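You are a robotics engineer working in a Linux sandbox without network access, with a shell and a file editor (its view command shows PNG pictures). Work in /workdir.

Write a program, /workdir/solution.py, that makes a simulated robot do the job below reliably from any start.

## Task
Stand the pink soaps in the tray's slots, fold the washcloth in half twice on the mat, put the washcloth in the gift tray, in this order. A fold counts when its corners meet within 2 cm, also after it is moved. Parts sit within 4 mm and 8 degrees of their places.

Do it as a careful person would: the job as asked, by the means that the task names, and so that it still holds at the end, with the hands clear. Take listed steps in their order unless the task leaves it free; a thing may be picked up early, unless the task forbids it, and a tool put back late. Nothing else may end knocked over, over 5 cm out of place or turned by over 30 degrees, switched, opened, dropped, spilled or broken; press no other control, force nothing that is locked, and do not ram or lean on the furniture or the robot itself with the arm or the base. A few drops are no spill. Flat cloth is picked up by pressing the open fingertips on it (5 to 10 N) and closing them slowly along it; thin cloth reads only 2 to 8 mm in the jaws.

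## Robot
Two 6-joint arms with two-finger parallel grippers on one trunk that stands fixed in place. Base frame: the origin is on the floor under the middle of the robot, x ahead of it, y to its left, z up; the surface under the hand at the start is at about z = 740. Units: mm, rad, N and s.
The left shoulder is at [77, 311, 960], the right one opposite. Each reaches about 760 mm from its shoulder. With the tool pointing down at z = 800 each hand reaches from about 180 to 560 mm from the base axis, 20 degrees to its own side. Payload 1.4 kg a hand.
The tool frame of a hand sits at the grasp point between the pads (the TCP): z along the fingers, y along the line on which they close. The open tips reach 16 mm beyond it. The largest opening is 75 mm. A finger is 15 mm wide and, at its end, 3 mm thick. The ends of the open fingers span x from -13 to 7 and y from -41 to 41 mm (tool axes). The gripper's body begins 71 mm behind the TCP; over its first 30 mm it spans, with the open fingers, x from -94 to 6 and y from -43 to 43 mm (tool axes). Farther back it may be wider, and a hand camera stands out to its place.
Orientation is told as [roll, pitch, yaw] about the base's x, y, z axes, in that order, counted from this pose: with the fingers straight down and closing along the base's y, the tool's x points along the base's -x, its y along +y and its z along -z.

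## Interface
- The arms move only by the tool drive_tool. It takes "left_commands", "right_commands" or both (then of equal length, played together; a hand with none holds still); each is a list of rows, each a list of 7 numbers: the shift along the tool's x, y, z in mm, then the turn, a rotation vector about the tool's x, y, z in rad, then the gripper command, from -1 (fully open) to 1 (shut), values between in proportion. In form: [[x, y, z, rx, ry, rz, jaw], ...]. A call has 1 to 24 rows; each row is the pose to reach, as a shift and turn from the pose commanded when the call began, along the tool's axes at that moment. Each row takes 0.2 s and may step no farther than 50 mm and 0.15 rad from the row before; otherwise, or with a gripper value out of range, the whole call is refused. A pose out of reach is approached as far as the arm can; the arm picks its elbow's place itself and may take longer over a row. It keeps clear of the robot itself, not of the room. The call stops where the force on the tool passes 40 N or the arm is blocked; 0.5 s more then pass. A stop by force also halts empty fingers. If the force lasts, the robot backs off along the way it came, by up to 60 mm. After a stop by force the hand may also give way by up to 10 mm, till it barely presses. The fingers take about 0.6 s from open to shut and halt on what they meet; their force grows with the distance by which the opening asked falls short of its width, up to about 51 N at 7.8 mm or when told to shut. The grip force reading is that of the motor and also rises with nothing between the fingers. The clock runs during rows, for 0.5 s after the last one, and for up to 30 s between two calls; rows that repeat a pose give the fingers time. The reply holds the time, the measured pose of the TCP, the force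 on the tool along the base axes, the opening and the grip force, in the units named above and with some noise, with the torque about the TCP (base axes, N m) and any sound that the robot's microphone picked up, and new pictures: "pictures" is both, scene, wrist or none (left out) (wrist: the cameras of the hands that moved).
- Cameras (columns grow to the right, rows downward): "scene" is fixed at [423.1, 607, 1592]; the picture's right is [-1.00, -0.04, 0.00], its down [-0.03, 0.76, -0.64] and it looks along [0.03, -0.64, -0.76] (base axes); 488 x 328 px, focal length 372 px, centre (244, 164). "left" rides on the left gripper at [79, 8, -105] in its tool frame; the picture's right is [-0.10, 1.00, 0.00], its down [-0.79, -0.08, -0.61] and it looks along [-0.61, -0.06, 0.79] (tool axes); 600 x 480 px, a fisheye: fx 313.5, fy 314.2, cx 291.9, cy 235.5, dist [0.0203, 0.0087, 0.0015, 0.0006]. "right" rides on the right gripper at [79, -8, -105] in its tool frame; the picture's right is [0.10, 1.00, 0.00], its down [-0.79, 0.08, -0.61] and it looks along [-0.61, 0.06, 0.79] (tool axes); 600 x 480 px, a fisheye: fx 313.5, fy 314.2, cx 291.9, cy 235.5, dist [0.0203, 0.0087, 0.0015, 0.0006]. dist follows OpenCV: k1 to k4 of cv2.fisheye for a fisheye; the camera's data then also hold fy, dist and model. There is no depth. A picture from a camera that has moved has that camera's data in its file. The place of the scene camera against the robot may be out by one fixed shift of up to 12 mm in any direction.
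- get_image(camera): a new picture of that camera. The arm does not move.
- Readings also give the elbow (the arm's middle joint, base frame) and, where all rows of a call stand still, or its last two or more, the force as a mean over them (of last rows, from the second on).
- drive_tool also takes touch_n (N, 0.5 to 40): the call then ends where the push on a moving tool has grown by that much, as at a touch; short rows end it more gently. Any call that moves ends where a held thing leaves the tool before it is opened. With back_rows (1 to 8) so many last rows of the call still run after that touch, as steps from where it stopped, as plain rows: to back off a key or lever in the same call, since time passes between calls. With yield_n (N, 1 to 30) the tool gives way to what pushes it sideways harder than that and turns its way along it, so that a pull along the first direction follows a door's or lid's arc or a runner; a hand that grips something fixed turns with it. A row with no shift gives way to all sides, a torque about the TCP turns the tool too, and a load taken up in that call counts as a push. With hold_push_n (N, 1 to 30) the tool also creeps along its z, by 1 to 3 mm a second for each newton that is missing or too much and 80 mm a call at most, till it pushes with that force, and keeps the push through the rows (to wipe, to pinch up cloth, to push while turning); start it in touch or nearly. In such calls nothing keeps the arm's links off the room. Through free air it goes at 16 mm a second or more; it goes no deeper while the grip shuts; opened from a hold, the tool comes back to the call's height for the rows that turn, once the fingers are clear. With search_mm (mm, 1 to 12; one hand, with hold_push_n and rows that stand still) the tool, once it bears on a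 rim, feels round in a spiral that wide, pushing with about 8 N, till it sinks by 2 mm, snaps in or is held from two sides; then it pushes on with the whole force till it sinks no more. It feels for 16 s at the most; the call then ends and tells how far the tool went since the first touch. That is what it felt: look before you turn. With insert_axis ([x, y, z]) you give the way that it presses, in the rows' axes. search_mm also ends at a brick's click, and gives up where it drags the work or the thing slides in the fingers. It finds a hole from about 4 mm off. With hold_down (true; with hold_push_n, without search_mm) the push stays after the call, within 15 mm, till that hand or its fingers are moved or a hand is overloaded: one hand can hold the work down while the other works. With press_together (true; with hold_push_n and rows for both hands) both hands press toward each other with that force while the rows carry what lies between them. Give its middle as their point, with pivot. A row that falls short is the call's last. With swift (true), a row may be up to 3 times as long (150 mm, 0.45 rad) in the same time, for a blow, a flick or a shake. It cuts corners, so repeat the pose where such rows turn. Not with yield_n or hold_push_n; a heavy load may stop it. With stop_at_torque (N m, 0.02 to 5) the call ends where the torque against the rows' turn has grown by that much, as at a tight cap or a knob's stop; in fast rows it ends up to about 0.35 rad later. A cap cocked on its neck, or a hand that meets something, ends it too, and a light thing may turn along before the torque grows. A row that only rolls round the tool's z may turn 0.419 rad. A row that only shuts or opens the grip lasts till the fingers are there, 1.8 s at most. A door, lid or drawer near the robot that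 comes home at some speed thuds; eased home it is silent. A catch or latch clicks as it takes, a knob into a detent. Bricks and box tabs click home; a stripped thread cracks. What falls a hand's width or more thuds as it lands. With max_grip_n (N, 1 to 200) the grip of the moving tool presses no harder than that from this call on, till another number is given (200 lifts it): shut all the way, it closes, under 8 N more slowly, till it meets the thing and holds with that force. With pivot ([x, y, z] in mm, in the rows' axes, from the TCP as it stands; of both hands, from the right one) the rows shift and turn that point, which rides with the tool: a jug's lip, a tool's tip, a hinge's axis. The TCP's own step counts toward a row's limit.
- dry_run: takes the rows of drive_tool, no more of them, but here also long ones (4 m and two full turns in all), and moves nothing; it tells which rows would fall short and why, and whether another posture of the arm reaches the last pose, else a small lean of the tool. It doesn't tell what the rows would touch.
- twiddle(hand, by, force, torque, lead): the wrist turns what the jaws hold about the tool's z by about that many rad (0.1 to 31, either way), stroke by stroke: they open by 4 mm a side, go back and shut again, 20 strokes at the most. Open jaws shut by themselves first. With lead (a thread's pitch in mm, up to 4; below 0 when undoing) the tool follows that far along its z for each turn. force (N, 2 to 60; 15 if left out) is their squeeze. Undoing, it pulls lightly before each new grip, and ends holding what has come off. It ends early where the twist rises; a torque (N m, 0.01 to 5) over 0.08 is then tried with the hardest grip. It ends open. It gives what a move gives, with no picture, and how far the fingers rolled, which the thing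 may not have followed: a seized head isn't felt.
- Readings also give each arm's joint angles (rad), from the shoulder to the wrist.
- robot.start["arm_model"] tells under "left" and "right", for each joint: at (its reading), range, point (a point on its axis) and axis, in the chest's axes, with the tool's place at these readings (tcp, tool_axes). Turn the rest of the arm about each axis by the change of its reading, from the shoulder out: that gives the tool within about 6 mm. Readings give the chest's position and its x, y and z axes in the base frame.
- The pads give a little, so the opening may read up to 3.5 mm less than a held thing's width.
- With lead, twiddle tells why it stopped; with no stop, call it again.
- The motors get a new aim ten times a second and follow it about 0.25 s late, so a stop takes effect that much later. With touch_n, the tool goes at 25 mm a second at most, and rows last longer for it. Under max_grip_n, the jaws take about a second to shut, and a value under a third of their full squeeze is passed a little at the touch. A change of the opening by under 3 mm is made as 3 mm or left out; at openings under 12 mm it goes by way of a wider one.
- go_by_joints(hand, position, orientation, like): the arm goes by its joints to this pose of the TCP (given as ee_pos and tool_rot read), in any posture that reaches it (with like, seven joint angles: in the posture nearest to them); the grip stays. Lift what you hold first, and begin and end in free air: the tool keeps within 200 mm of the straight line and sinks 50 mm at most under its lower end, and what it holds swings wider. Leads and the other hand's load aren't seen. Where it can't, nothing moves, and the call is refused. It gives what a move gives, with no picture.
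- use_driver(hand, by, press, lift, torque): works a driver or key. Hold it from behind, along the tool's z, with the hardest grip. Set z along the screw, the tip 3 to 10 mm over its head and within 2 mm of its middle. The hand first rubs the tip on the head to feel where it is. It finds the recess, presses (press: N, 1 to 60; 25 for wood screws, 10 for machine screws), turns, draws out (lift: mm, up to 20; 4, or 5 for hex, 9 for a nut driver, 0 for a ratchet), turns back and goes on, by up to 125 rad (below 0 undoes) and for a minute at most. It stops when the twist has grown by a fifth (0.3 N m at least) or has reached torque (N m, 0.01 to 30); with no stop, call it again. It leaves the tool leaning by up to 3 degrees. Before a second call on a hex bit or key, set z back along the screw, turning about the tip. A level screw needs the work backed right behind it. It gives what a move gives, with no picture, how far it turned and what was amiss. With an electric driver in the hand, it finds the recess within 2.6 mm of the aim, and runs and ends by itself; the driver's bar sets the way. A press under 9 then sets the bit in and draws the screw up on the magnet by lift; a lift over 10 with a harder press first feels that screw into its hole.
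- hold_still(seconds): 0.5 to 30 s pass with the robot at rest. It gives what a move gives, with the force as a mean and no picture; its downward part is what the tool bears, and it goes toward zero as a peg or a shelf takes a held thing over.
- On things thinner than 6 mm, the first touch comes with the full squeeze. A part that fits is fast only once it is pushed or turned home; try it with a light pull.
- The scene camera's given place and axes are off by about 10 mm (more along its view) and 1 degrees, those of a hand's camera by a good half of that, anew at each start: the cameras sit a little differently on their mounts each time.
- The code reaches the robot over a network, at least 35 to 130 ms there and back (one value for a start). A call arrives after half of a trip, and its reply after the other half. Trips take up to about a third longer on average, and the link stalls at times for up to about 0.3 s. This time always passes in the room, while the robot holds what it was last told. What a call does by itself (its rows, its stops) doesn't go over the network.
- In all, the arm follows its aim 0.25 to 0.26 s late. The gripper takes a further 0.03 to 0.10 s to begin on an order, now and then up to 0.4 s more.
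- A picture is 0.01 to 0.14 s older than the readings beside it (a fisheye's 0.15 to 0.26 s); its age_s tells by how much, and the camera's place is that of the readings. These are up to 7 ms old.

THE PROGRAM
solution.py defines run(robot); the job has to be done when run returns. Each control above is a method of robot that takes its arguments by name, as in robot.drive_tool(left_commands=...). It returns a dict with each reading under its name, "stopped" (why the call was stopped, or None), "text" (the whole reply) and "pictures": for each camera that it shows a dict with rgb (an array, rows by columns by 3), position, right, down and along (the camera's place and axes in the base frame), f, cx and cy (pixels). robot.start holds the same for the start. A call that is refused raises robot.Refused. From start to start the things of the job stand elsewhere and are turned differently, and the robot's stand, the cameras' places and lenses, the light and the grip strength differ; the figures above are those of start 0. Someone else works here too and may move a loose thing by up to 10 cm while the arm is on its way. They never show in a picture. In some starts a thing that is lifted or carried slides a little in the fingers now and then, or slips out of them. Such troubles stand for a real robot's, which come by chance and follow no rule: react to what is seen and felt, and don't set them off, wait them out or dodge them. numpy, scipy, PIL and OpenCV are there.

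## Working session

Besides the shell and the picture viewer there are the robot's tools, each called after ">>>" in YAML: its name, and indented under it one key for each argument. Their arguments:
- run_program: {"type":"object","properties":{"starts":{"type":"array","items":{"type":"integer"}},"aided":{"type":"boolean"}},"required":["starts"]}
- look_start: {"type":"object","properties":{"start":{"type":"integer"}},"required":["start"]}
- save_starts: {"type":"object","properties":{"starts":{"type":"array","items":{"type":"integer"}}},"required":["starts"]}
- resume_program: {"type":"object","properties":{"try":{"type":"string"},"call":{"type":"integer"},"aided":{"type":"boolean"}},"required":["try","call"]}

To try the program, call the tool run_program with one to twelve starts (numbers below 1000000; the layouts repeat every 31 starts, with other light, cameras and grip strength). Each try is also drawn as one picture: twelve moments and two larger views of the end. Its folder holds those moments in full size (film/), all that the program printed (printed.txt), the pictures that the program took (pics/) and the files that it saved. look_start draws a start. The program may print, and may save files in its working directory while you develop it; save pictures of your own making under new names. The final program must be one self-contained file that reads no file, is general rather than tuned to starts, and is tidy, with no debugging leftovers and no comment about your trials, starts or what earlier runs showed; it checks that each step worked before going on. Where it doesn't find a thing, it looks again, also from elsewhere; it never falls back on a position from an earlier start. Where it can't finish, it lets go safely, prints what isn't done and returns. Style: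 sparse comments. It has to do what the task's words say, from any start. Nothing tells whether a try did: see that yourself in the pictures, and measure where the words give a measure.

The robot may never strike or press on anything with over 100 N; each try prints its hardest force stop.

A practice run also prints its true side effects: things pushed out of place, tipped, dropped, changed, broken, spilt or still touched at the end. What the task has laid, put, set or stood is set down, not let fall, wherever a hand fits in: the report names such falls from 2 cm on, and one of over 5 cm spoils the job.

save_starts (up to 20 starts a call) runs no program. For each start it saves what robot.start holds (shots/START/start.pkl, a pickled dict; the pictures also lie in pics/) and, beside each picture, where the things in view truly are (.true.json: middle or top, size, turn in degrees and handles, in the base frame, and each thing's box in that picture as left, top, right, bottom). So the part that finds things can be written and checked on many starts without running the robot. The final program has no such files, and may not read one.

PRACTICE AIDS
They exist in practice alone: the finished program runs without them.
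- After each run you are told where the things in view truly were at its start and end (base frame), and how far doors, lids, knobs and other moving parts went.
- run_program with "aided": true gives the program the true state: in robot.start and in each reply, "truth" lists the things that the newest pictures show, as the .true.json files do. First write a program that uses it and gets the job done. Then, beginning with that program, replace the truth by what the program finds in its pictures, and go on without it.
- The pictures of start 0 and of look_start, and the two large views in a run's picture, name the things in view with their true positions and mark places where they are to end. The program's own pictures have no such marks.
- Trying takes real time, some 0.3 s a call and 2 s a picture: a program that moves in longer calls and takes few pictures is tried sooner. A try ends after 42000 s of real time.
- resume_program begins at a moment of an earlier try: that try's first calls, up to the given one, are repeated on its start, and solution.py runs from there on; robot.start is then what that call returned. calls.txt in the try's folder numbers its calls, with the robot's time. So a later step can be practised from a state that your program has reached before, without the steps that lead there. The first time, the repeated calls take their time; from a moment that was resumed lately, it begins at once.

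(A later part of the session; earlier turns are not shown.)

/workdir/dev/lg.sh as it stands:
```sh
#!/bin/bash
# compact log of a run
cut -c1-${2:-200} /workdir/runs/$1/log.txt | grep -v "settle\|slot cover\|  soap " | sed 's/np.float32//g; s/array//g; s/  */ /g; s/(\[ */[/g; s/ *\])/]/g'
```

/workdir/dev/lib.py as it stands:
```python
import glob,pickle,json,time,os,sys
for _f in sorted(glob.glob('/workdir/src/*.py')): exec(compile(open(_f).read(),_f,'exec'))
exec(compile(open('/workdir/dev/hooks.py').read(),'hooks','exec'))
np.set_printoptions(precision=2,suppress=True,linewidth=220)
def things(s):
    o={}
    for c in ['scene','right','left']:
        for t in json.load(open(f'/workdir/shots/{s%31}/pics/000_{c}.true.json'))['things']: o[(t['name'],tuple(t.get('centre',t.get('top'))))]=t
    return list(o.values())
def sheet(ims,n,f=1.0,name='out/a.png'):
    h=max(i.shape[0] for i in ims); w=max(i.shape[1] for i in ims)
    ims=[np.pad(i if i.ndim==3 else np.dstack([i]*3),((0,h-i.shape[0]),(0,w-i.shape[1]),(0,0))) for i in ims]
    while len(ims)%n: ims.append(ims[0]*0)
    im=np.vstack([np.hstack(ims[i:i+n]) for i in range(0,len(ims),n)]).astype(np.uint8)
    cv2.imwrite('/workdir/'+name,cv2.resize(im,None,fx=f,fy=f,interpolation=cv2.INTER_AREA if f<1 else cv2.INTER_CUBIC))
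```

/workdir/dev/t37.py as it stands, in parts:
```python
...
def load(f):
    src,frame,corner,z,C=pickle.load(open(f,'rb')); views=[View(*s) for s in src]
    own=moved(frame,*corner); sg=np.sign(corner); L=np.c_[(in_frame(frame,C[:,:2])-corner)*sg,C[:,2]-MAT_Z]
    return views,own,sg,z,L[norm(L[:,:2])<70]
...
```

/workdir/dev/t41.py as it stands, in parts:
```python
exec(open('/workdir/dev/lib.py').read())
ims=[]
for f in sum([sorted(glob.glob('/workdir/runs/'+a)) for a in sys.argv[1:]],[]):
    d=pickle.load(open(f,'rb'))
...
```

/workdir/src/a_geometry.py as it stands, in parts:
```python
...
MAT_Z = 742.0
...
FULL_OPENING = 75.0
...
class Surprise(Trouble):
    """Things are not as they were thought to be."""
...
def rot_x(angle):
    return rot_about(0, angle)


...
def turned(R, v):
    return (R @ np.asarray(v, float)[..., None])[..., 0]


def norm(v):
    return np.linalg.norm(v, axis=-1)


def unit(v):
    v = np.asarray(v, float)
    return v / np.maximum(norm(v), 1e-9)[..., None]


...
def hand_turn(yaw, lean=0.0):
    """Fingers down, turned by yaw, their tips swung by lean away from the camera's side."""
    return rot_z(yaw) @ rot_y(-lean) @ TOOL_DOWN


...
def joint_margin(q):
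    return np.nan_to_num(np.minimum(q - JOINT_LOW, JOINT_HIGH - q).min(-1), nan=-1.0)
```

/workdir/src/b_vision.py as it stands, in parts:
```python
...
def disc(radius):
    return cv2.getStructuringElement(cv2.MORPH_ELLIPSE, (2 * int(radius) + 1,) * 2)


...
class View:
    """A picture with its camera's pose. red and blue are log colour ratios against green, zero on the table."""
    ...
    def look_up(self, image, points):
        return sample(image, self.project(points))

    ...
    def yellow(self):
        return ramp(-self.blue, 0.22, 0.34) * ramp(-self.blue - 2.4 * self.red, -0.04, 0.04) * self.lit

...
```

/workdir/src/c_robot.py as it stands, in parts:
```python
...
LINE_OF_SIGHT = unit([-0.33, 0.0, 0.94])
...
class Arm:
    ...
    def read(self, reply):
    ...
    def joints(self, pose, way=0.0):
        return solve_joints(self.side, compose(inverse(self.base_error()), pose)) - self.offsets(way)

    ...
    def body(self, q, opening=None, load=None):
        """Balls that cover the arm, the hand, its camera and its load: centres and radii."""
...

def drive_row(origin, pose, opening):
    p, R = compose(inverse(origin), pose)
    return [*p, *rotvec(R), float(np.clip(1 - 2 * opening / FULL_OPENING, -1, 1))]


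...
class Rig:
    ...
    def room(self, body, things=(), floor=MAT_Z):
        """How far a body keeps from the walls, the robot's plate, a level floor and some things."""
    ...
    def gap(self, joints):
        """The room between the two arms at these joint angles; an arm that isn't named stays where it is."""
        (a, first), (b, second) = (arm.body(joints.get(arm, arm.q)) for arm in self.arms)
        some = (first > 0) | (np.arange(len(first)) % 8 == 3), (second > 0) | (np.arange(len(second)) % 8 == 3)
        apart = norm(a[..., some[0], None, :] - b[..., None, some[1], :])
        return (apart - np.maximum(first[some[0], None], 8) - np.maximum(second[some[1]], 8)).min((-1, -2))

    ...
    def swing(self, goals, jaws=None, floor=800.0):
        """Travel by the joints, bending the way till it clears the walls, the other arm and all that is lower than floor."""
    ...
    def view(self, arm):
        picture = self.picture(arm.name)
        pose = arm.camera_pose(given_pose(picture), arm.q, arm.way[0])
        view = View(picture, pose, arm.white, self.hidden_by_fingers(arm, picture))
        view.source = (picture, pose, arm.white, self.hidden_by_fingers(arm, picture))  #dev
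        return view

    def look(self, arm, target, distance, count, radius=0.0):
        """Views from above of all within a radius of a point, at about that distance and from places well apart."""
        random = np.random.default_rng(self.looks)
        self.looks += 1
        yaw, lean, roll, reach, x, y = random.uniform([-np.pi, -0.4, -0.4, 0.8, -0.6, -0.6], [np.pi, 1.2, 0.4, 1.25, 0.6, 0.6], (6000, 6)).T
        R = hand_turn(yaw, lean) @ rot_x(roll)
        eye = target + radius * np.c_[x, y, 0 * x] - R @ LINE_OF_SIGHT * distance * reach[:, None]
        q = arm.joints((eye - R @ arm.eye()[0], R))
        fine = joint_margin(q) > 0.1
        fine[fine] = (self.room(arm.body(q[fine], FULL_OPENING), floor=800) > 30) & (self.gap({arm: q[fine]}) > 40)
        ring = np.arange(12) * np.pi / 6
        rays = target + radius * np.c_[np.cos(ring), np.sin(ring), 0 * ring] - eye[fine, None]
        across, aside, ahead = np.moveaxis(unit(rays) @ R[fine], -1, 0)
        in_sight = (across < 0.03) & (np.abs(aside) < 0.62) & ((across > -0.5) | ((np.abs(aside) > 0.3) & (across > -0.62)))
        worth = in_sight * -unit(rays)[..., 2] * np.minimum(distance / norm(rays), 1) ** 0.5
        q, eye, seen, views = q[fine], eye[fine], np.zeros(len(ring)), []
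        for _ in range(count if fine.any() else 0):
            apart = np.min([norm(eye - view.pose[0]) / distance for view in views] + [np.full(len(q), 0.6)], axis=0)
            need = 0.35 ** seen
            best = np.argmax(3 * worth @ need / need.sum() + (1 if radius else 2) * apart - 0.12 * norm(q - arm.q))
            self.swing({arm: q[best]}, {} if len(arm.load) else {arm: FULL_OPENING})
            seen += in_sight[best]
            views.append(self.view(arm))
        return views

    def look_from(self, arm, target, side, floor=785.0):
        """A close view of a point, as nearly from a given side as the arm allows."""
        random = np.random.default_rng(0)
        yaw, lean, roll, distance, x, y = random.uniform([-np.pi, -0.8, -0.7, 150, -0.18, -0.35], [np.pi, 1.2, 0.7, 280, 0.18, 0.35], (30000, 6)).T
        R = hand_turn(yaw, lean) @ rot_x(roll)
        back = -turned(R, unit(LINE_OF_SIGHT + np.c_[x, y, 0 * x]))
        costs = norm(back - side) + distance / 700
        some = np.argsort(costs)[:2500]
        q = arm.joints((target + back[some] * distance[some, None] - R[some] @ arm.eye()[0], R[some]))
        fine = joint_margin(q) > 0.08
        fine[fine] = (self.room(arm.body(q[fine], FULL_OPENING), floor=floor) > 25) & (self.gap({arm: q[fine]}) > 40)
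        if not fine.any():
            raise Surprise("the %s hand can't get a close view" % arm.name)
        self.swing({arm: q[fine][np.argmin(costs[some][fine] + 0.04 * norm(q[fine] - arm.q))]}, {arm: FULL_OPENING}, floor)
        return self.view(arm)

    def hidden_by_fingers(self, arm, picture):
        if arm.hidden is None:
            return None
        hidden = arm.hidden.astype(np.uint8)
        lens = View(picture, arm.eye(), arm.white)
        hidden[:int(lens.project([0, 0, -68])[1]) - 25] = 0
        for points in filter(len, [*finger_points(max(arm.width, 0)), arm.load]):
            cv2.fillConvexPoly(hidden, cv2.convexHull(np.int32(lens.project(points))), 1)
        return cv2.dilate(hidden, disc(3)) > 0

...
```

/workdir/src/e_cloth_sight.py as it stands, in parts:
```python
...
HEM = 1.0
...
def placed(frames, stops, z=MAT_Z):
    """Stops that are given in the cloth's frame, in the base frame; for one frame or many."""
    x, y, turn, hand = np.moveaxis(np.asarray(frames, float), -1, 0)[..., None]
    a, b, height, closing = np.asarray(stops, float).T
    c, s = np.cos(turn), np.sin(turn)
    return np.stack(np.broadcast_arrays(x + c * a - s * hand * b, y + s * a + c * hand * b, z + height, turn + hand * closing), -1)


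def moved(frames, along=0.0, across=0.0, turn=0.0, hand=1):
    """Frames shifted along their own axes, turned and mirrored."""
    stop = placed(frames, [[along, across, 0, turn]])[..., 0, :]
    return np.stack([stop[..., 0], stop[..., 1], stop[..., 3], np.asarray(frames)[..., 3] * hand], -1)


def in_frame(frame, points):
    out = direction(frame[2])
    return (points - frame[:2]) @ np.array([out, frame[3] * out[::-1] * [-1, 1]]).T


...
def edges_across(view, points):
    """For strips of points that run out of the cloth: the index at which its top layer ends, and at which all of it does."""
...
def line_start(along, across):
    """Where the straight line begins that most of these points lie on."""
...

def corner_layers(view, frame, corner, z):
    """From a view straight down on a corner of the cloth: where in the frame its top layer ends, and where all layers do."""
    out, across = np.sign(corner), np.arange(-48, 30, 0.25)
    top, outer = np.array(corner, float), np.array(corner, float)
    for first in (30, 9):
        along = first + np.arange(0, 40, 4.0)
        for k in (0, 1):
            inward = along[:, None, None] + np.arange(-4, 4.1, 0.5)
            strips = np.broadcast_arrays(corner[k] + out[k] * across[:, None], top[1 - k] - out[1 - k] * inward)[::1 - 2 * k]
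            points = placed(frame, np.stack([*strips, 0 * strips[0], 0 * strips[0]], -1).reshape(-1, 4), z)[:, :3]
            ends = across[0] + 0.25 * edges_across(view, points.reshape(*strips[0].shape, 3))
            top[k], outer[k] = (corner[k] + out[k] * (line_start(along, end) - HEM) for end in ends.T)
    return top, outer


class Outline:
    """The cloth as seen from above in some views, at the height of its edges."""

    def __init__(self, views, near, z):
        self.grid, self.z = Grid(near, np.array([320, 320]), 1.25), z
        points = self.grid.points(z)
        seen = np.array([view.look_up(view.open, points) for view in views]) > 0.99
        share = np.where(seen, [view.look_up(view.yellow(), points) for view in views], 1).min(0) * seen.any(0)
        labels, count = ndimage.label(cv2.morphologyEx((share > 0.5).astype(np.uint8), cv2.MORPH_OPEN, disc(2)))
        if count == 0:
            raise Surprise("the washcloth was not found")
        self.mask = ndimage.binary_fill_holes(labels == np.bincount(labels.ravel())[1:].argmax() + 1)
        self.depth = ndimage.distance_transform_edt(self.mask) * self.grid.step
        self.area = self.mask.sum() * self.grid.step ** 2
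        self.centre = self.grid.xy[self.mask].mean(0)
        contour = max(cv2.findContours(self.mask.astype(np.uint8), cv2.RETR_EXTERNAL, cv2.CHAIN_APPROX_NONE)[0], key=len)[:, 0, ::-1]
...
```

View /workdir/out/a.png

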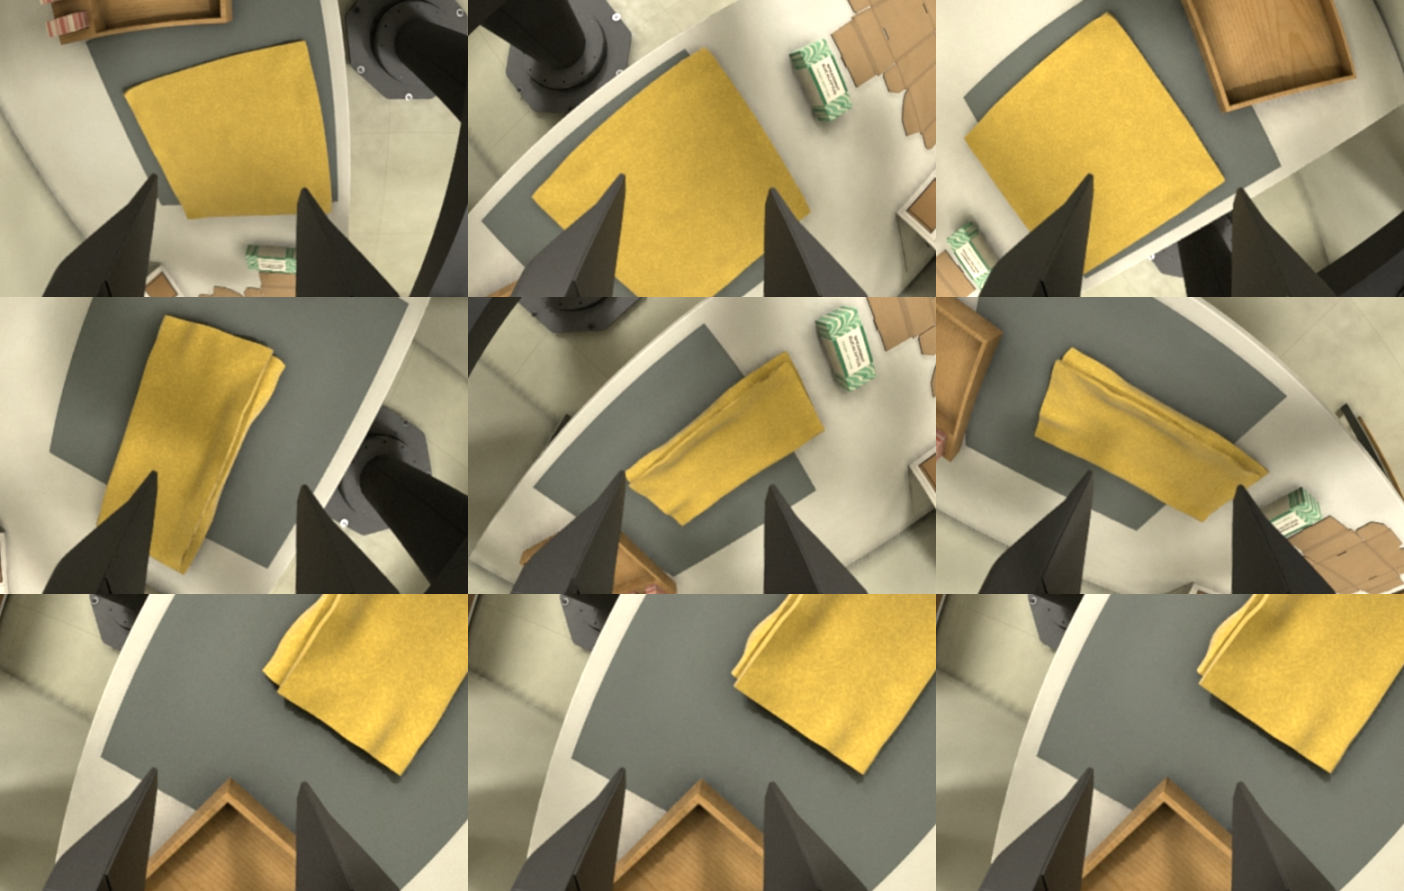

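```bash
cd /workdir; cp -r src old/src_0108; python3 - <<'E'
import re
p='src/c_robot.py'; s=open(p).read()
s=s.replace('''def drive_row(origin''','''def in_sight(rays, R):
    """Whether the camera of a hand that is turned by R shows what lies along these rays, past the open fingers."""
    across, aside, _ = np.moveaxis(unit(rays) @ R, -1, 0)
    return (across < 0.03) & (np.abs(aside) < 0.62) & (across > np.where(np.abs(aside) > 0.42, -0.6, -0.47))


def drive_row(origin''')
s=s.replace('''        across, aside, ahead = np.moveaxis(unit(rays) @ R[fine], -1, 0)
        in_sight = (across < 0.03) & (np.abs(aside) < 0.62) & ((across > -0.5) | ((np.abs(aside) > 0.3) & (across > -0.62)))
        worth = in_sight * -unit''','''        shown = in_sight(rays, R[fine])
        worth = shown * -unit''')
s=s.replace("seen += in_sight[best]","seen += shown[best]")
a=s.index("    def look_from("); b=s.index("    def hidden_by_fingers")
s=s[:a]+'''    def look_from(self, arm, target, side, points, floor=785.0):
        """A close view of a target and some points about it, as nearly from a given side as the arm allows."""
        random = np.random.default_rng(self.looks)
        self.looks += 1
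        yaw, lean, roll, distance, x, y = random.uniform([-np.pi, -0.9, -0.7, 150, -0.16, -0.35], [np.pi, 1.2, 0.7, 280, 0.25, 0.35], (80000, 6)).T
        R = hand_turn(yaw, lean) @ rot_x(roll)
        back = -turned(R, unit(LINE_OF_SIGHT + np.c_[x, y, 0 * x]))
        eye = target + back * distance[:, None]
        costs = np.where(in_sight(points - eye[:, None], R).all(-1), norm(back - side) + distance / 700, np.inf)
        some = np.argsort(costs)[:4000]
        q = arm.joints((eye[some] - R[some] @ arm.eye()[0], R[some]))
        fine = (joint_margin(q) > 0.08) & np.isfinite(costs[some])
        fine[fine] = (self.room(arm.body(q[fine], FULL_OPENING), floor=floor) > 25) & (self.gap({arm: q[fine]}) > 40)
        if not fine.any():
            raise Surprise("the %s hand can't get a close view" % arm.name)
        self.swing({arm: q[fine][np.argmin(costs[some][fine] + 0.04 * norm(q[fine] - arm.q))]}, {arm: FULL_OPENING}, floor)
        return self.view(arm)

'''+s[b:]
open(p,'w').write(s)

p='src/e_cloth_sight.py'; s=open(p).read()
s=s.replace('''def moved(frames''','''def spots(frame, xy, z):
    """Points that are given in the cloth's frame, in the base frame."""
    xy = np.asarray(xy, float)
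    return placed(frame, np.pad(xy.reshape(-1, 2), ((0, 0), (0, 2))), z)[:, :3].reshape(*xy.shape[:-1], 3)


def moved(frames''')
a=s.index("def corner_layers("); b=s.index("class Outline")
s=s[:a]+'''def corner_layers(view, frame, corner, z):
    """From a view straight down on a corner of the cloth: where in the frame its top layer ends, and where all layers do."""
    out, across = np.sign(corner), np.arange(-48, 30, 0.25)
    top, outer = np.array(corner, float), np.array(corner, float)
    for first in (30, 9):
        along = first + np.arange(0, 40, 4.0)
        for k in (0, 1):
            inward = along[:, None, None] + np.arange(-4, 4.1, 0.5)
            strips = np.broadcast_arrays(corner[k] + out[k] * across[:, None], top[1 - k] - out[1 - k] * inward)[::1 - 2 * k]
            ends = across[0] + 0.25 * edges_across(view, spots(frame, np.stack(strips, -1), z))
            top[k], outer[k] = (corner[k] + out[k] * (line_start(along, end) - HEM) for end in ends.T)
    return top, outer


def edge_end(view, frame, corner, z, k):
    """Follow the outline along the edge that faces the frame's axis k toward a corner: where does it first turn off?"""
    out, steps = np.sign(corner), np.arange(-45, 35, 0.25)
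    strips = np.broadcast_arrays(steps, steps[:, None])[::1 - 2 * k]
    points = spots(frame, corner + out * np.stack(strips, -1), z)
    labels = ndimage.label(cv2.morphologyEx(np.uint8(view.look_up(view.yellow(), points) > 0.5), cv2.MORPH_OPEN, disc(3)))[0]
    cloth = (labels == labels[0, 0]) & (labels > 0)
    if not cloth.any() or cloth[-1].any() or cloth[:, -1].any():
        raise Surprise("a corner of the washcloth can't be made out")
    reach = np.where(cloth, steps, -99).max(1)
    score = ndimage.uniform_filter1d(reach, 5) + 0.7 * steps
    last = score[:np.argmax(np.maximum.accumulate(score) - score > 0.8) + 1].argmax()
    return corner + out * (np.array([reach[max(last - 8, 0)], steps[last] + 1])[::1 - 2 * k] - HEM)


'''+s[b:]
open(p,'w').write(s)
E
cat > dev/t42.py <<'E'
exec(open('/workdir/dev/lib.py').read())
for f in sum([sorted(glob.glob('/workdir/runs/'+a)) for a in sys.argv[1:]],[]):
    src,frame,corner,z,C=pickle.load(open(f,'rb')); V=[View(*s) for s in src]; sg=np.sign(corner)
    L=np.c_[(in_frame(frame,C[:,:2])-corner)*sg,C[:,2]-MAT_Z]; L=L[norm(L[:,:2])<70]; L=L[np.argsort(L[:,2])]
    def t(*a):
        try: return ((edge_end(*a)-corner)*sg).round(1)
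        except Surprise: return None
    print(f[14:-4],L.round().tolist(),'side',t(V[0],frame,corner,z,0),'end',t(V[0],frame,corner,z,1),'bottom',t(V[-1],frame,corner,L[0,2]+MAT_Z-1,0) if len(V)>1 else '')
E
python3 dev/t42.py '048_start0/k*rim*' '049_start0/k0[89]*corner.pkl'
```

```text
048_start0/k001_rim_half [[0.0, -4.0, 2.0], [-9.0, 5.0, 10.0]] side [ 2.2 -3.2] end [-7.2  6.5] bottom [ 0.5 -3.2]
048_start0/k002_rim_half [[-10.0, 5.0, 3.0], [3.0, -6.0, 15.0]] side [ 3.8 -7.5] end [-9.   4.2] bottom [-7.5  3.2]
048_start0/k003_rim_half [[-1.0, -4.0, 2.0], [3.0, -17.0, 11.0]] side [  5.  -16.5] end [ 1.2 -3.2] bottom [ 0.2 -3. ]
048_start0/k004_rim_half [[-11.0, 7.0, 4.0], [-10.0, 16.0, 13.0]] side [-9.2 14.8] end [-10.   15.2] bottom [-8.  6.]
048_start0/k005_rim_quarter [[-3.0, -1.0, 3.0], [0.0, 1.0, 10.0], [-2.0, 7.0, 18.0], [-2.0, -6.0, 22.0]] side [-1.5  6.2] end [-1.8  6. ] bottom [-1.8 -2.2]
048_start0/k006_rim_tray [[-10.0, -2.0, 7.0], [-1.0, -9.0, 12.0], [-5.0, -0.0, 18.0], [0.0, -18.0, 24.0]] side [-2.2  0.5] end [-2.5  0.5] bottom [-4.2 -8.5]
049_start0/k080_corner [[-3.0, -1.0, 3.0]] side [-0.5  0.2] end [-1.   0.8] bottom 
049_start0/k083_corner [[0.0, 6.0, 1.0], [-8.0, -3.0, 7.0]] side [0.8 5. ] end [0.8 4.8] bottom 
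049_start0/k084_corner [[-0.0, -5.0, 3.0], [-14.0, 1.0, 13.0]] side [ 2.8 -6.8] end [-14.2   1. ] bottom 
049_start0/k085_corner [[1.0, 4.0, 1.0], [-7.0, -5.0, 7.0]] side [2.  3.8] end [1.8 4. ] bottom 
049_start0/k086_corner [[-0.0, -5.0, 3.0], [-3.0, 4.0, 20.0]] side [ 2.5 -4.2] end [-4.   2.5] bottom 
049_start0/k087_corner [[2.0, 3.0, 1.0], [-7.0, -7.0, 7.0]] side [2.5 2.8] end [2.2 2.8] bottom 
049_start0/k088_corner [[-0.0, -5.0, 3.0], [-3.0, 4.0, 20.0]] side [ 2.2 -4.5] end [-4.   2.8] bottom 
049_start0/k089_corner [[9.0, -0.0, 1.0], [1.0, -10.0, 7.0]] side [10.8  0.2] end [10.5  0.2] bottom 
049_start0/k090_corner [[-0.0, -5.0, 3.0], [-3.0, 4.0, 20.0]] side [ 1.8 -4.8] end [-4.5  2.2] bottom 
049_start0/k091_corner [[17.0, -5.0, 1.0], [11.0, -14.0, 7.0]] side [18.8 -3.8] end [18.8 -3.8] bottom 
049_start0/k092_corner [[-0.0, -5.0, 3.0], [-3.0, 4.0, 20.0]] side [ 2.5 -4.5] end [-3.5  2.5] bottom 
049_start0/k095_corner [[-0.0, -11.0, 3.0], [-3.0, -2.0, 19.0], [-12.0, 7.0, 29.0], [-5.0, -4.0, 40.0]] side [ 2.  -8.8] end [-10.8   7.5] bottom 
049_start0/k096_corner [[-0.0, -11.0, 3.0], [-3.0, -0.0, 18.0], [-9.0, 10.0, 29.0], [2.0, -1.0, 42.0]] side [ 5.5 -0.2] end [-5.8 11.8] bottom 
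```

```bash
cd /workdir; cat src/d_soaps.py; dev/lg.sh 049_start0 120 | grep "flat?" | awk 'NR%3==0' | tr '\n' ';'
```

```text
# ---------------------------------------------------------------- planning the soaps' ways

HOVER = 60.0
SOAP_GRIP_N = 30
GRASP_KINDS = [(across, lean) for across in (0, 1) for lean in np.radians(np.arange(-50, 66, 5))]
STANDING_TWINS = rot_z(np.array([0, np.pi]))
LYING_TWINS = np.array([rot_y(a) @ twin for a in np.arange(4) * np.pi / 2 for twin in STANDING_TWINS])
NO_LOAD = np.zeros((0, 3))


def grasp_on_soap(across, lean):
    """The tool's pose in the soap's frame, with the fingers on its broad faces or across its width."""
    R = hand_turn(across * np.pi / 2, lean)
    return np.array([0, 0, 20.0]) - 9 * R[:, 2] * [1, 1, 0], R


def grasp_width(across):
    return 2 * SOAP_HALF[1 - across]


def slot_pose(tray, index):
    """Where a soap is when it stands in a slot."""
    return compose(tray, (np.array([SLOT_X, SLOT_YS[index], TRAY_FLOOR + SOAP_HALF[2]]), np.eye(3)))


def tray_box(tray):
    return Box(compose(tray, (UP * TRAY_HEIGHT / 2, np.eye(3))), [*TRAY_HALF, TRAY_HEIGHT / 2])


def grasp_costs(rig, arm, places, twins, grasp, width, things):
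    """How awkward a grasp is at each twin of each place of a soap."""
    p, R = np.array([place[0] for place in places]), np.array([place[1] for place in places])
    pose = compose((p[:, None], R[:, None] @ twins), grasp)
    low, high = (arm.joints(shifted(pose, z * UP)) for z in (0, HOVER))
    margin = np.minimum(joint_margin(low), joint_margin(high))
    costs, fine = np.full(margin.shape, np.inf), margin > 0.04
    if fine.any():
        centres, radii = arm.body(low[fine], width + 20, NO_LOAD)
        room = np.minimum(rig.room((centres + np.where(radii > 0, 0, 9)[:, None] * UP, radii), things),
                          rig.room(arm.body(high[fine], width + 20, NO_LOAD), things))
        cost = 0.6 * np.arccos(-grasp[1][2, 2]) ** 2 + 8 * np.maximum(0.3 - margin[fine], 0) + 0.4 * np.maximum(9 - room, 0)
        costs[fine] = np.where(room > 3, cost + width / 300, np.inf)
    return costs


def resting_places(mat, things):
    """Free, level places on the bench where a soap can be stood on its way."""
    places = []
    for x, y in itertools.product(np.arange(-130, 240, 35), np.arange(-400, 300, 35)):
        centre, edge = to_world(mat, [x, y, 0]), max(abs(x), abs(y)) - MAT_HALF
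        if abs(edge) > 32 and all(thing.gap(at_height(centre, 750)) > 52 for thing in things):
            centre[2] = (MAT_Z if edge < 0 else TABLE_Z) + SOAP_HALF[2]
            places += [(centre, rot_z(yaw)) for yaw in np.arange(6) * np.pi / 6]
    return places


class Ways:
    """The easiest ways into one slot, straight or by standing a soap down and taking it anew."""

    def __init__(self, rig, slot, things):
        self.rig, self.things = rig, things
        self.places = [slot] + resting_places(rig.mat, things)
        self.grasps = [(arm, grasp_on_soap(*kind), grasp_width(kind[0])) for arm in rig.arms for kind in GRASP_KINDS]
        costs = np.array([grasp_costs(rig, arm, self.places, STANDING_TWINS, *rest, things).min(1) for arm, *rest in self.grasps])
        self.from_place = np.r_[0.0, np.full(len(self.places) - 1, np.inf)]
        for _ in range(3):
            self.from_place[1:] = 2.0 + (costs[:, 1:] + (costs + self.from_place).min(1)[:, None]).min(0)
        self.from_grasp = (costs + self.from_place).min(1)

    def pick(self, soap, things, blocked):
        """The whole cost, the arm, the twin of the soap's pose, the grasp on that and its width. Poses like the blocked ones cost more."""
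        twins = STANDING_TWINS if abs(soap[1][2, 1]) < 0.7 else LYING_TWINS
        costs = np.array([grasp_costs(self.rig, arm, [soap], twins, *rest, things)[0] for arm, *rest in self.grasps])
        costs += self.from_grasp[:, None]
        turns = soap[1] @ twins @ np.array([grasp[1] for _, grasp, _ in self.grasps])[:, None]
        for p, R in blocked:
            costs += 3 * (norm(p - soap[0]) < 60) * ((turns * R).sum((-1, -2)) > 2.3)
        index, twin = np.unravel_index(costs.argmin(), costs.shape)
        arm, grasp, width = self.grasps[index]
        return costs.min(), arm, (soap[0], soap[1] @ twins[twin]), grasp, width

    def place(self, arm, grasp, width):
        """Where to stand a soap that is held so, and whether that is the slot; None if nowhere."""
        costs = grasp_costs(self.rig, arm, self.places, STANDING_TWINS, grasp, width, self.things) + np.minimum(self.from_place, 50)[:, None]
        index, twin = np.unravel_index(costs.argmin(), costs.shape)
        centre, R = self.places[index]
        return ((centre, R @ STANDING_TWINS[twin]), index == 0) if np.isfinite(costs.min()) else None


# ---------------------------------------------------------------- the soaps

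SLOT_DEPTH = TRAY_HEIGHT - TRAY_FLOOR
SLOT_SEARCH = [(0, 0), (0, 0), (2.5, 0), (-2.5, 0), (0, 2), (0, -2), (5, 0), (-5, 0), (2.5, 2), (-2.5, -2), (2.5, -2), (-2.5, 2)]


class Soaps:
    """Stands the soaps in the tray's slots."""

    def __init__(self, rig):
        self.rig = rig
        self.tray, self.filled, self.loose, self.heaps = None, [], [], []
        self.held = self.grasp = self.pattern = None
        self.blocked = []

    def run(self):
        surprises = 0
        self.take_stock()
        while len(self.filled) < len(SLOT_YS):
            try:
                self.advance()
                if len(self.filled) == len(SLOT_YS):
                    self.inspect_tray()
            except Surprise as surprise:
                note('SURPRISE', surprise)  #dev
                surprises += 1
                if surprises > 14:
                    raise Trouble(str(surprise))
                self.take_stock()

    def things(self, without=None):
        soaps = [slot_pose(self.tray, i) for i in self.filled] + [soap for soap in self.loose if soap is not without]
        return [tray_box(self.tray)] + self.heaps + [Box(soap, SOAP_HALF) for soap in soaps]

    def inspect_tray(self):
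        """Find the tray and which of its slots are filled; gives the views taken."""
        rig = self.rig
        rig.park(*rig.arms)
        views = [rig.scene_view()]
        first = find_tray(views, self.tray, self.filled)
        spots = [pose[0] for pose in (first and first.pose, self.tray) if pose]
        for spot in spots + [to_world(rig.mat, [x, -290, 0]) for x in (0, 150, -100)]:
            close = rig.look(rig.right, at_height(spot, 765), 320, 3, 140)
            views += close
            fit = find_tray(close, self.tray, self.filled) if close else None
            keep_views('tray', views, fit and fit.pose)  #dev
            if fit:
                snap_fit('tray', fit, 260, 1)  #dev
                self.tray = fit.pose
                self.filled = [i for i in range(len(SLOT_YS)) if self.slot_is_filled(close, i)]
                note('tray', show_pose(self.tray), fit.support, fit.in_sight, self.filled)  #dev
                rig.park(rig.right)
                return views
        raise Trouble("the tray was not found")

    def slot_is_filled(self, views, index):
        soap = slot_pose(self.tray, index)
        points = to_world(soap, np.array(list(itertools.product((-20, 0, 20), (-7, 7), (8, 22)))))[None]
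        cover = hull(views, [soap_mask(view, norm(view.pose[0] - soap[0])) for view in views], points, 0.5).mean()
        note('  slot cover', index, cover)  #dev
        return cover > 0.65

    def take_stock(self):
        rig = self.rig
        views = self.inspect_tray()
        wanted = len(SLOT_YS) - len(self.filled) - (self.held is not None)
        outlooks = [(rig.left, -80, 270), (rig.left, 90, 260), (rig.left, 0, 60), (rig.right, 120, -60), (rig.right, -80, -200), (rig.left, 0, 420)]
        for count, (arm, x, y) in enumerate(outlooks):
            rig.park(rig.other(arm))
            views += rig.look(arm, to_world(rig.mat, [x, y, 20]), 330, 2, 110)
            if count:
                self.loose = [soap for soap in find_soaps(views) if all(norm(soap[0] - slot_pose(self.tray, i)[0]) > 20 for i in self.filled)]
                if len(self.loose) >= wanted:
                    break
        keep_views('stock', views, self.tray, self.loose)  #dev
        self.heaps = [find_heap(views, [view.yellow() for view in views], 785),
                      find_heap(views, [without_holes(view.green() * view.open) for view in views], 772)]
        note('heaps', [int(h.mask.sum() * 25) for h in self.heaps])  #dev

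    def advance(self):
        """Bring one soap into a slot, or a step nearer to it."""
        rig = self.rig
        if not self.loose and self.held is None:
            raise Surprise("no more soaps were found")
        empty = [i for i in range(len(SLOT_YS)) if i not in self.filled]
        for slot in sorted(empty, key=lambda i: -norm(slot_pose(self.tray, i)[0] - arm_base(-1))):
            ways = Ways(rig, slot_pose(self.tray, slot), self.things())
            if self.held is not None:
                break
            picks = [ways.pick(soap, self.things(soap), self.blocked) for soap in self.loose]
            best = int(np.argmin([pick[0] for pick in picks]))
            if np.isfinite(picks[best][0]):
                note('PICK slot', slot, picks[best][0], picks[best][1].name, show_pose(picks[best][2]), picks[best][4], np.degrees(np.arccos(-picks[best][3][1][2, 2])))  #dev
                self.loose.pop(best)
                self.take(*picks[best][1:])
                ways.things = self.things()
                break
        else:
            raise Trouble("no soap can be brought to the slots that are still empty")
        arm, width, in_hand = self.held
        target = ways.place(arm, inverse(in_hand), width) or ways.place(arm, self.grasp, width)
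        if target is None:
            raise Trouble("there is nowhere to stand the soap that is held")
        note('PLACE', show_pose(target[0]), target[1])  #dev
        if target[1]:
            self.insert(target[0], slot)
        else:
            self.stand_down(target[0])

    def take(self, arm, soap, grasp, width):
        rig = self.rig
        rig.park(rig.other(arm))
        rig.swing({arm: arm.joints(shifted(compose(soap, grasp), HOVER * UP))}, {arm: width + 20})
        view = rig.view(arm)
        fit = fit_resting_soap([view], soap, 4, (14, 9, 6, 4, 3, 3))
        keep_views('hover', [view], soap)  #dev
        if fit is None or norm(fit.pose[0] - soap[0]) > 12:
            raise Surprise("a soap is no longer where it was")
        note('hover', diff(fit.pose, soap), fit.support, fit.in_sight, fit.cover)  #dev
        soap = fit.pose
        pose = compose(soap, grasp)
        rig.settle({arm: shifted(pose, 32 * UP)}, 1.5)
        if not rig.follow({arm: [pose]}, 14) or arm.pose[0][2] > pose[0][2] + 9:
            self.blocked.append(pose)
            self.withdraw(arm, pose)
            raise Surprise("the fingers met something on the way to a soap")
        rig.stay([arm], 6, {arm: [0] * 6}, max_grip_n=SOAP_GRIP_N)
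        note('gripped', arm.width, diff(arm.pose, pose))  #dev
        if abs(arm.width - width + 1) > 4:
            rig.stay([arm], 3, {arm: min(arm.width + 20, FULL_OPENING)})
            self.withdraw(arm, pose)
            raise Surprise("the fingers missed a soap")
        close = rig.view(arm)
        keep_views('closed', [close], arm.pose, soap, grasp)  #dev
        guess = Pattern(view, soap).follow(close, compose(arm.pose, self.squared(compose(inverse(arm.pose), soap), grasp)), arm.pose[1], turns=False)
        fit = Fit([close.unmasked()], soap_model, guess, [0.7, 0.5, 0.7, 0.003, 0.004, 0.003], (4, 3, 3), arm.pose[1])
        note('in hand', diff(fit.pose, soap), fit.support)  #dev
        self.grasp, self.pattern = grasp, Pattern(close, fit.pose)
        self.hold(arm, width, compose(inverse(arm.pose), fit.pose))
        self.withdraw(arm, pose)
        self.check_grip()

    @staticmethod
    def squared(in_hand, grasp):
        """A soap's pose in the hand once the fingers have centred it and turned it to their faces."""
        ideal = inverse(grasp)[1]
        return in_hand[0] * [1, 0, 1], rot_y(rotvec(in_hand[1] @ ideal.T)[1]) @ ideal

    def hold(self, arm, width, in_hand):
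        self.held, arm.load = (arm, width, in_hand), Box(in_hand, SOAP_HALF).corners()

    def withdraw(self, arm, pose):
        self.rig.follow({arm: [shifted(pose, HOVER * UP)]}, 18, pushes={arm: np.zeros(3)})

    def check_grip(self):
        arm, width, _ = self.held
        if abs(arm.width - width + 1) > 4:
            self.held, arm.load = None, NO_LOAD
            self.rig.stay([arm], 3, {arm: FULL_OPENING})
            raise Surprise("a soap slipped out of the fingers")

    def measure_held(self):
        """Look at the soap in the hand; gives the view."""
        self.check_grip()
        arm, width, in_hand = self.held
        view = self.rig.view(arm)
        keep_views('over', [view], arm.pose, in_hand, self.tray)  #dev
        self.hold(arm, width, compose(inverse(arm.pose), self.pattern.follow(view, compose(arm.pose, in_hand), arm.pose[1])))
        return view

    def hover_over(self, target):
        """Carry the soap over a place and look at both."""
        arm, _, in_hand = self.held
        self.rig.swing({arm: arm.joints(shifted(compose(target, inverse(in_hand)), HOVER * UP))})
        return self.measure_held()

    def let_go(self, pose):
        arm, width, _ = self.held
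        self.rig.stay([arm], 4, {arm: width + 14}, {arm: np.zeros(3)})
        self.held, arm.load = None, NO_LOAD
        self.withdraw(arm, pose)

    def stand_down(self, target):
        rig, arm = self.rig, self.held[0]
        view = self.hover_over(target)
        around = Grid(target[0], 30, 3).points(TABLE_Z + 2)
        if view.look_up((1 - view.plain()) * view.lit * view.open, around).mean() > 0.2:
            raise Surprise("something lies where a soap was to be stood")
        pose = compose(target, inverse(self.held[2]))
        rig.follow({arm: [shifted(pose, 10 * UP)]}, 18)
        rig.follow({arm: [pose]}, 6, pushes={arm: -2.5 * UP})
        soap = compose(arm.pose, self.held[2])
        note('stood', diff(soap, target))  #dev
        self.let_go(pose)
        self.loose.append((at_height(soap[0], target[0][2]), rot_z(heading(soap[1][:, 0]))))

    def insert(self, target, slot):
        rig, (arm, width, _) = self.rig, self.held
        model = functools.partial(tray_model, filled=self.filled)
        for offset in SLOT_SEARCH:
            view = self.hover_over(target)
            fit = Fit([view], model, self.tray, [4, 4, 1.5, 0.005, 0.005, 0.02], (10, 6, 4, 3, 3))
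            snap_fit('slot', fit, False, 1)  #dev
            note('slot', offset, diff(fit.pose, self.tray), fit.support, fit.in_sight)  #dev
            if fit.support < max(25, 0.25 * fit.in_sight):
                raise Surprise("the tray is no longer where it was")
            place = compose(compose(fit.pose, compose(inverse(self.tray), target)), (np.array([*offset, 0.0]), np.eye(3)))
            pose = compose(place, inverse(self.held[2]))
            rig.settle({arm: shifted(pose, (SLOT_DEPTH + 5) * UP)}, 0.7, 4)
            entered = rig.follow({arm: [shifted(pose, (SLOT_DEPTH - 12) * UP)]}, 6) and arm.pose[0][2] < pose[0][2] + SLOT_DEPTH - 5.5
            note('entering', diff(compose(arm.pose, self.held[2]), place), arm.force)  #dev
            if entered and rig.follow({arm: [pose]}, 6, pushes={arm: -3 * UP}) and arm.pose[0][2] < pose[0][2] + 5:
                note('seated', diff(compose(arm.pose, self.held[2]), place), arm.force)  #dev
                self.check_grip()
                self.let_go(pose)
                view = rig.view(arm)
                keep_views('released', [view], arm.pose, place)  #dev
                if not self.slot_is_filled([view], slot):
                    raise Surprise("a soap did not stay in its slot")
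                soap = self.pattern.follow(view, place, arm.pose[1], above=5)
                if soap[0][2] < place[0][2] + 6:
                    self.filled.append(slot)
                    return
                note('SITS HIGH')  #dev
                self.take(arm, soap, self.grasp, width)
            else:
                self.withdraw(arm, pose)
        raise Surprise("a soap does not go into its slot")


[36 332s] flat? 3.79 3.77 1.00;[60 381s] flat? 1.77 -0.92 1.02;[78 414s] flat? 1.72 -0.32 1.02;[95 441s] flat? 1.34 0.21 1.02;[113 473s] flat? 1.15 -1.70 1.01;[129 497s] flat? 1.34 0.65 1.02;[146 524s] flat? 1.59 0.10 1.03;[163 554s] flat? 1.49 -4.34 1.01;[179 579s] flat? 1.55 -0.29 1.01;[195 604s] flat? 1.73 -0.57 1.03;[211 634s] flat? 1.42 -0.99 1.02;[228 662s] flat? 1.54 -0.94 1.02;[245 693s] flat? 1.48 0.16 1.02;[262 722s] flat? 1.38 1.08 1.03;[279 751s] flat? 1.41 -0.23 1.02;[296 780s] flat? 2.18 0.85 1.02;[313 809s] flat? 4.95 -0.11 1.02;[341 860s] flat? 1.98 -0.66 1.01;[357 885s] flat? 1.05 -1.04 1.01;[374 916s] flat? 4.10 -0.16 1.01;[398 968s] flat? 2.58 -0.75 1.02;
```

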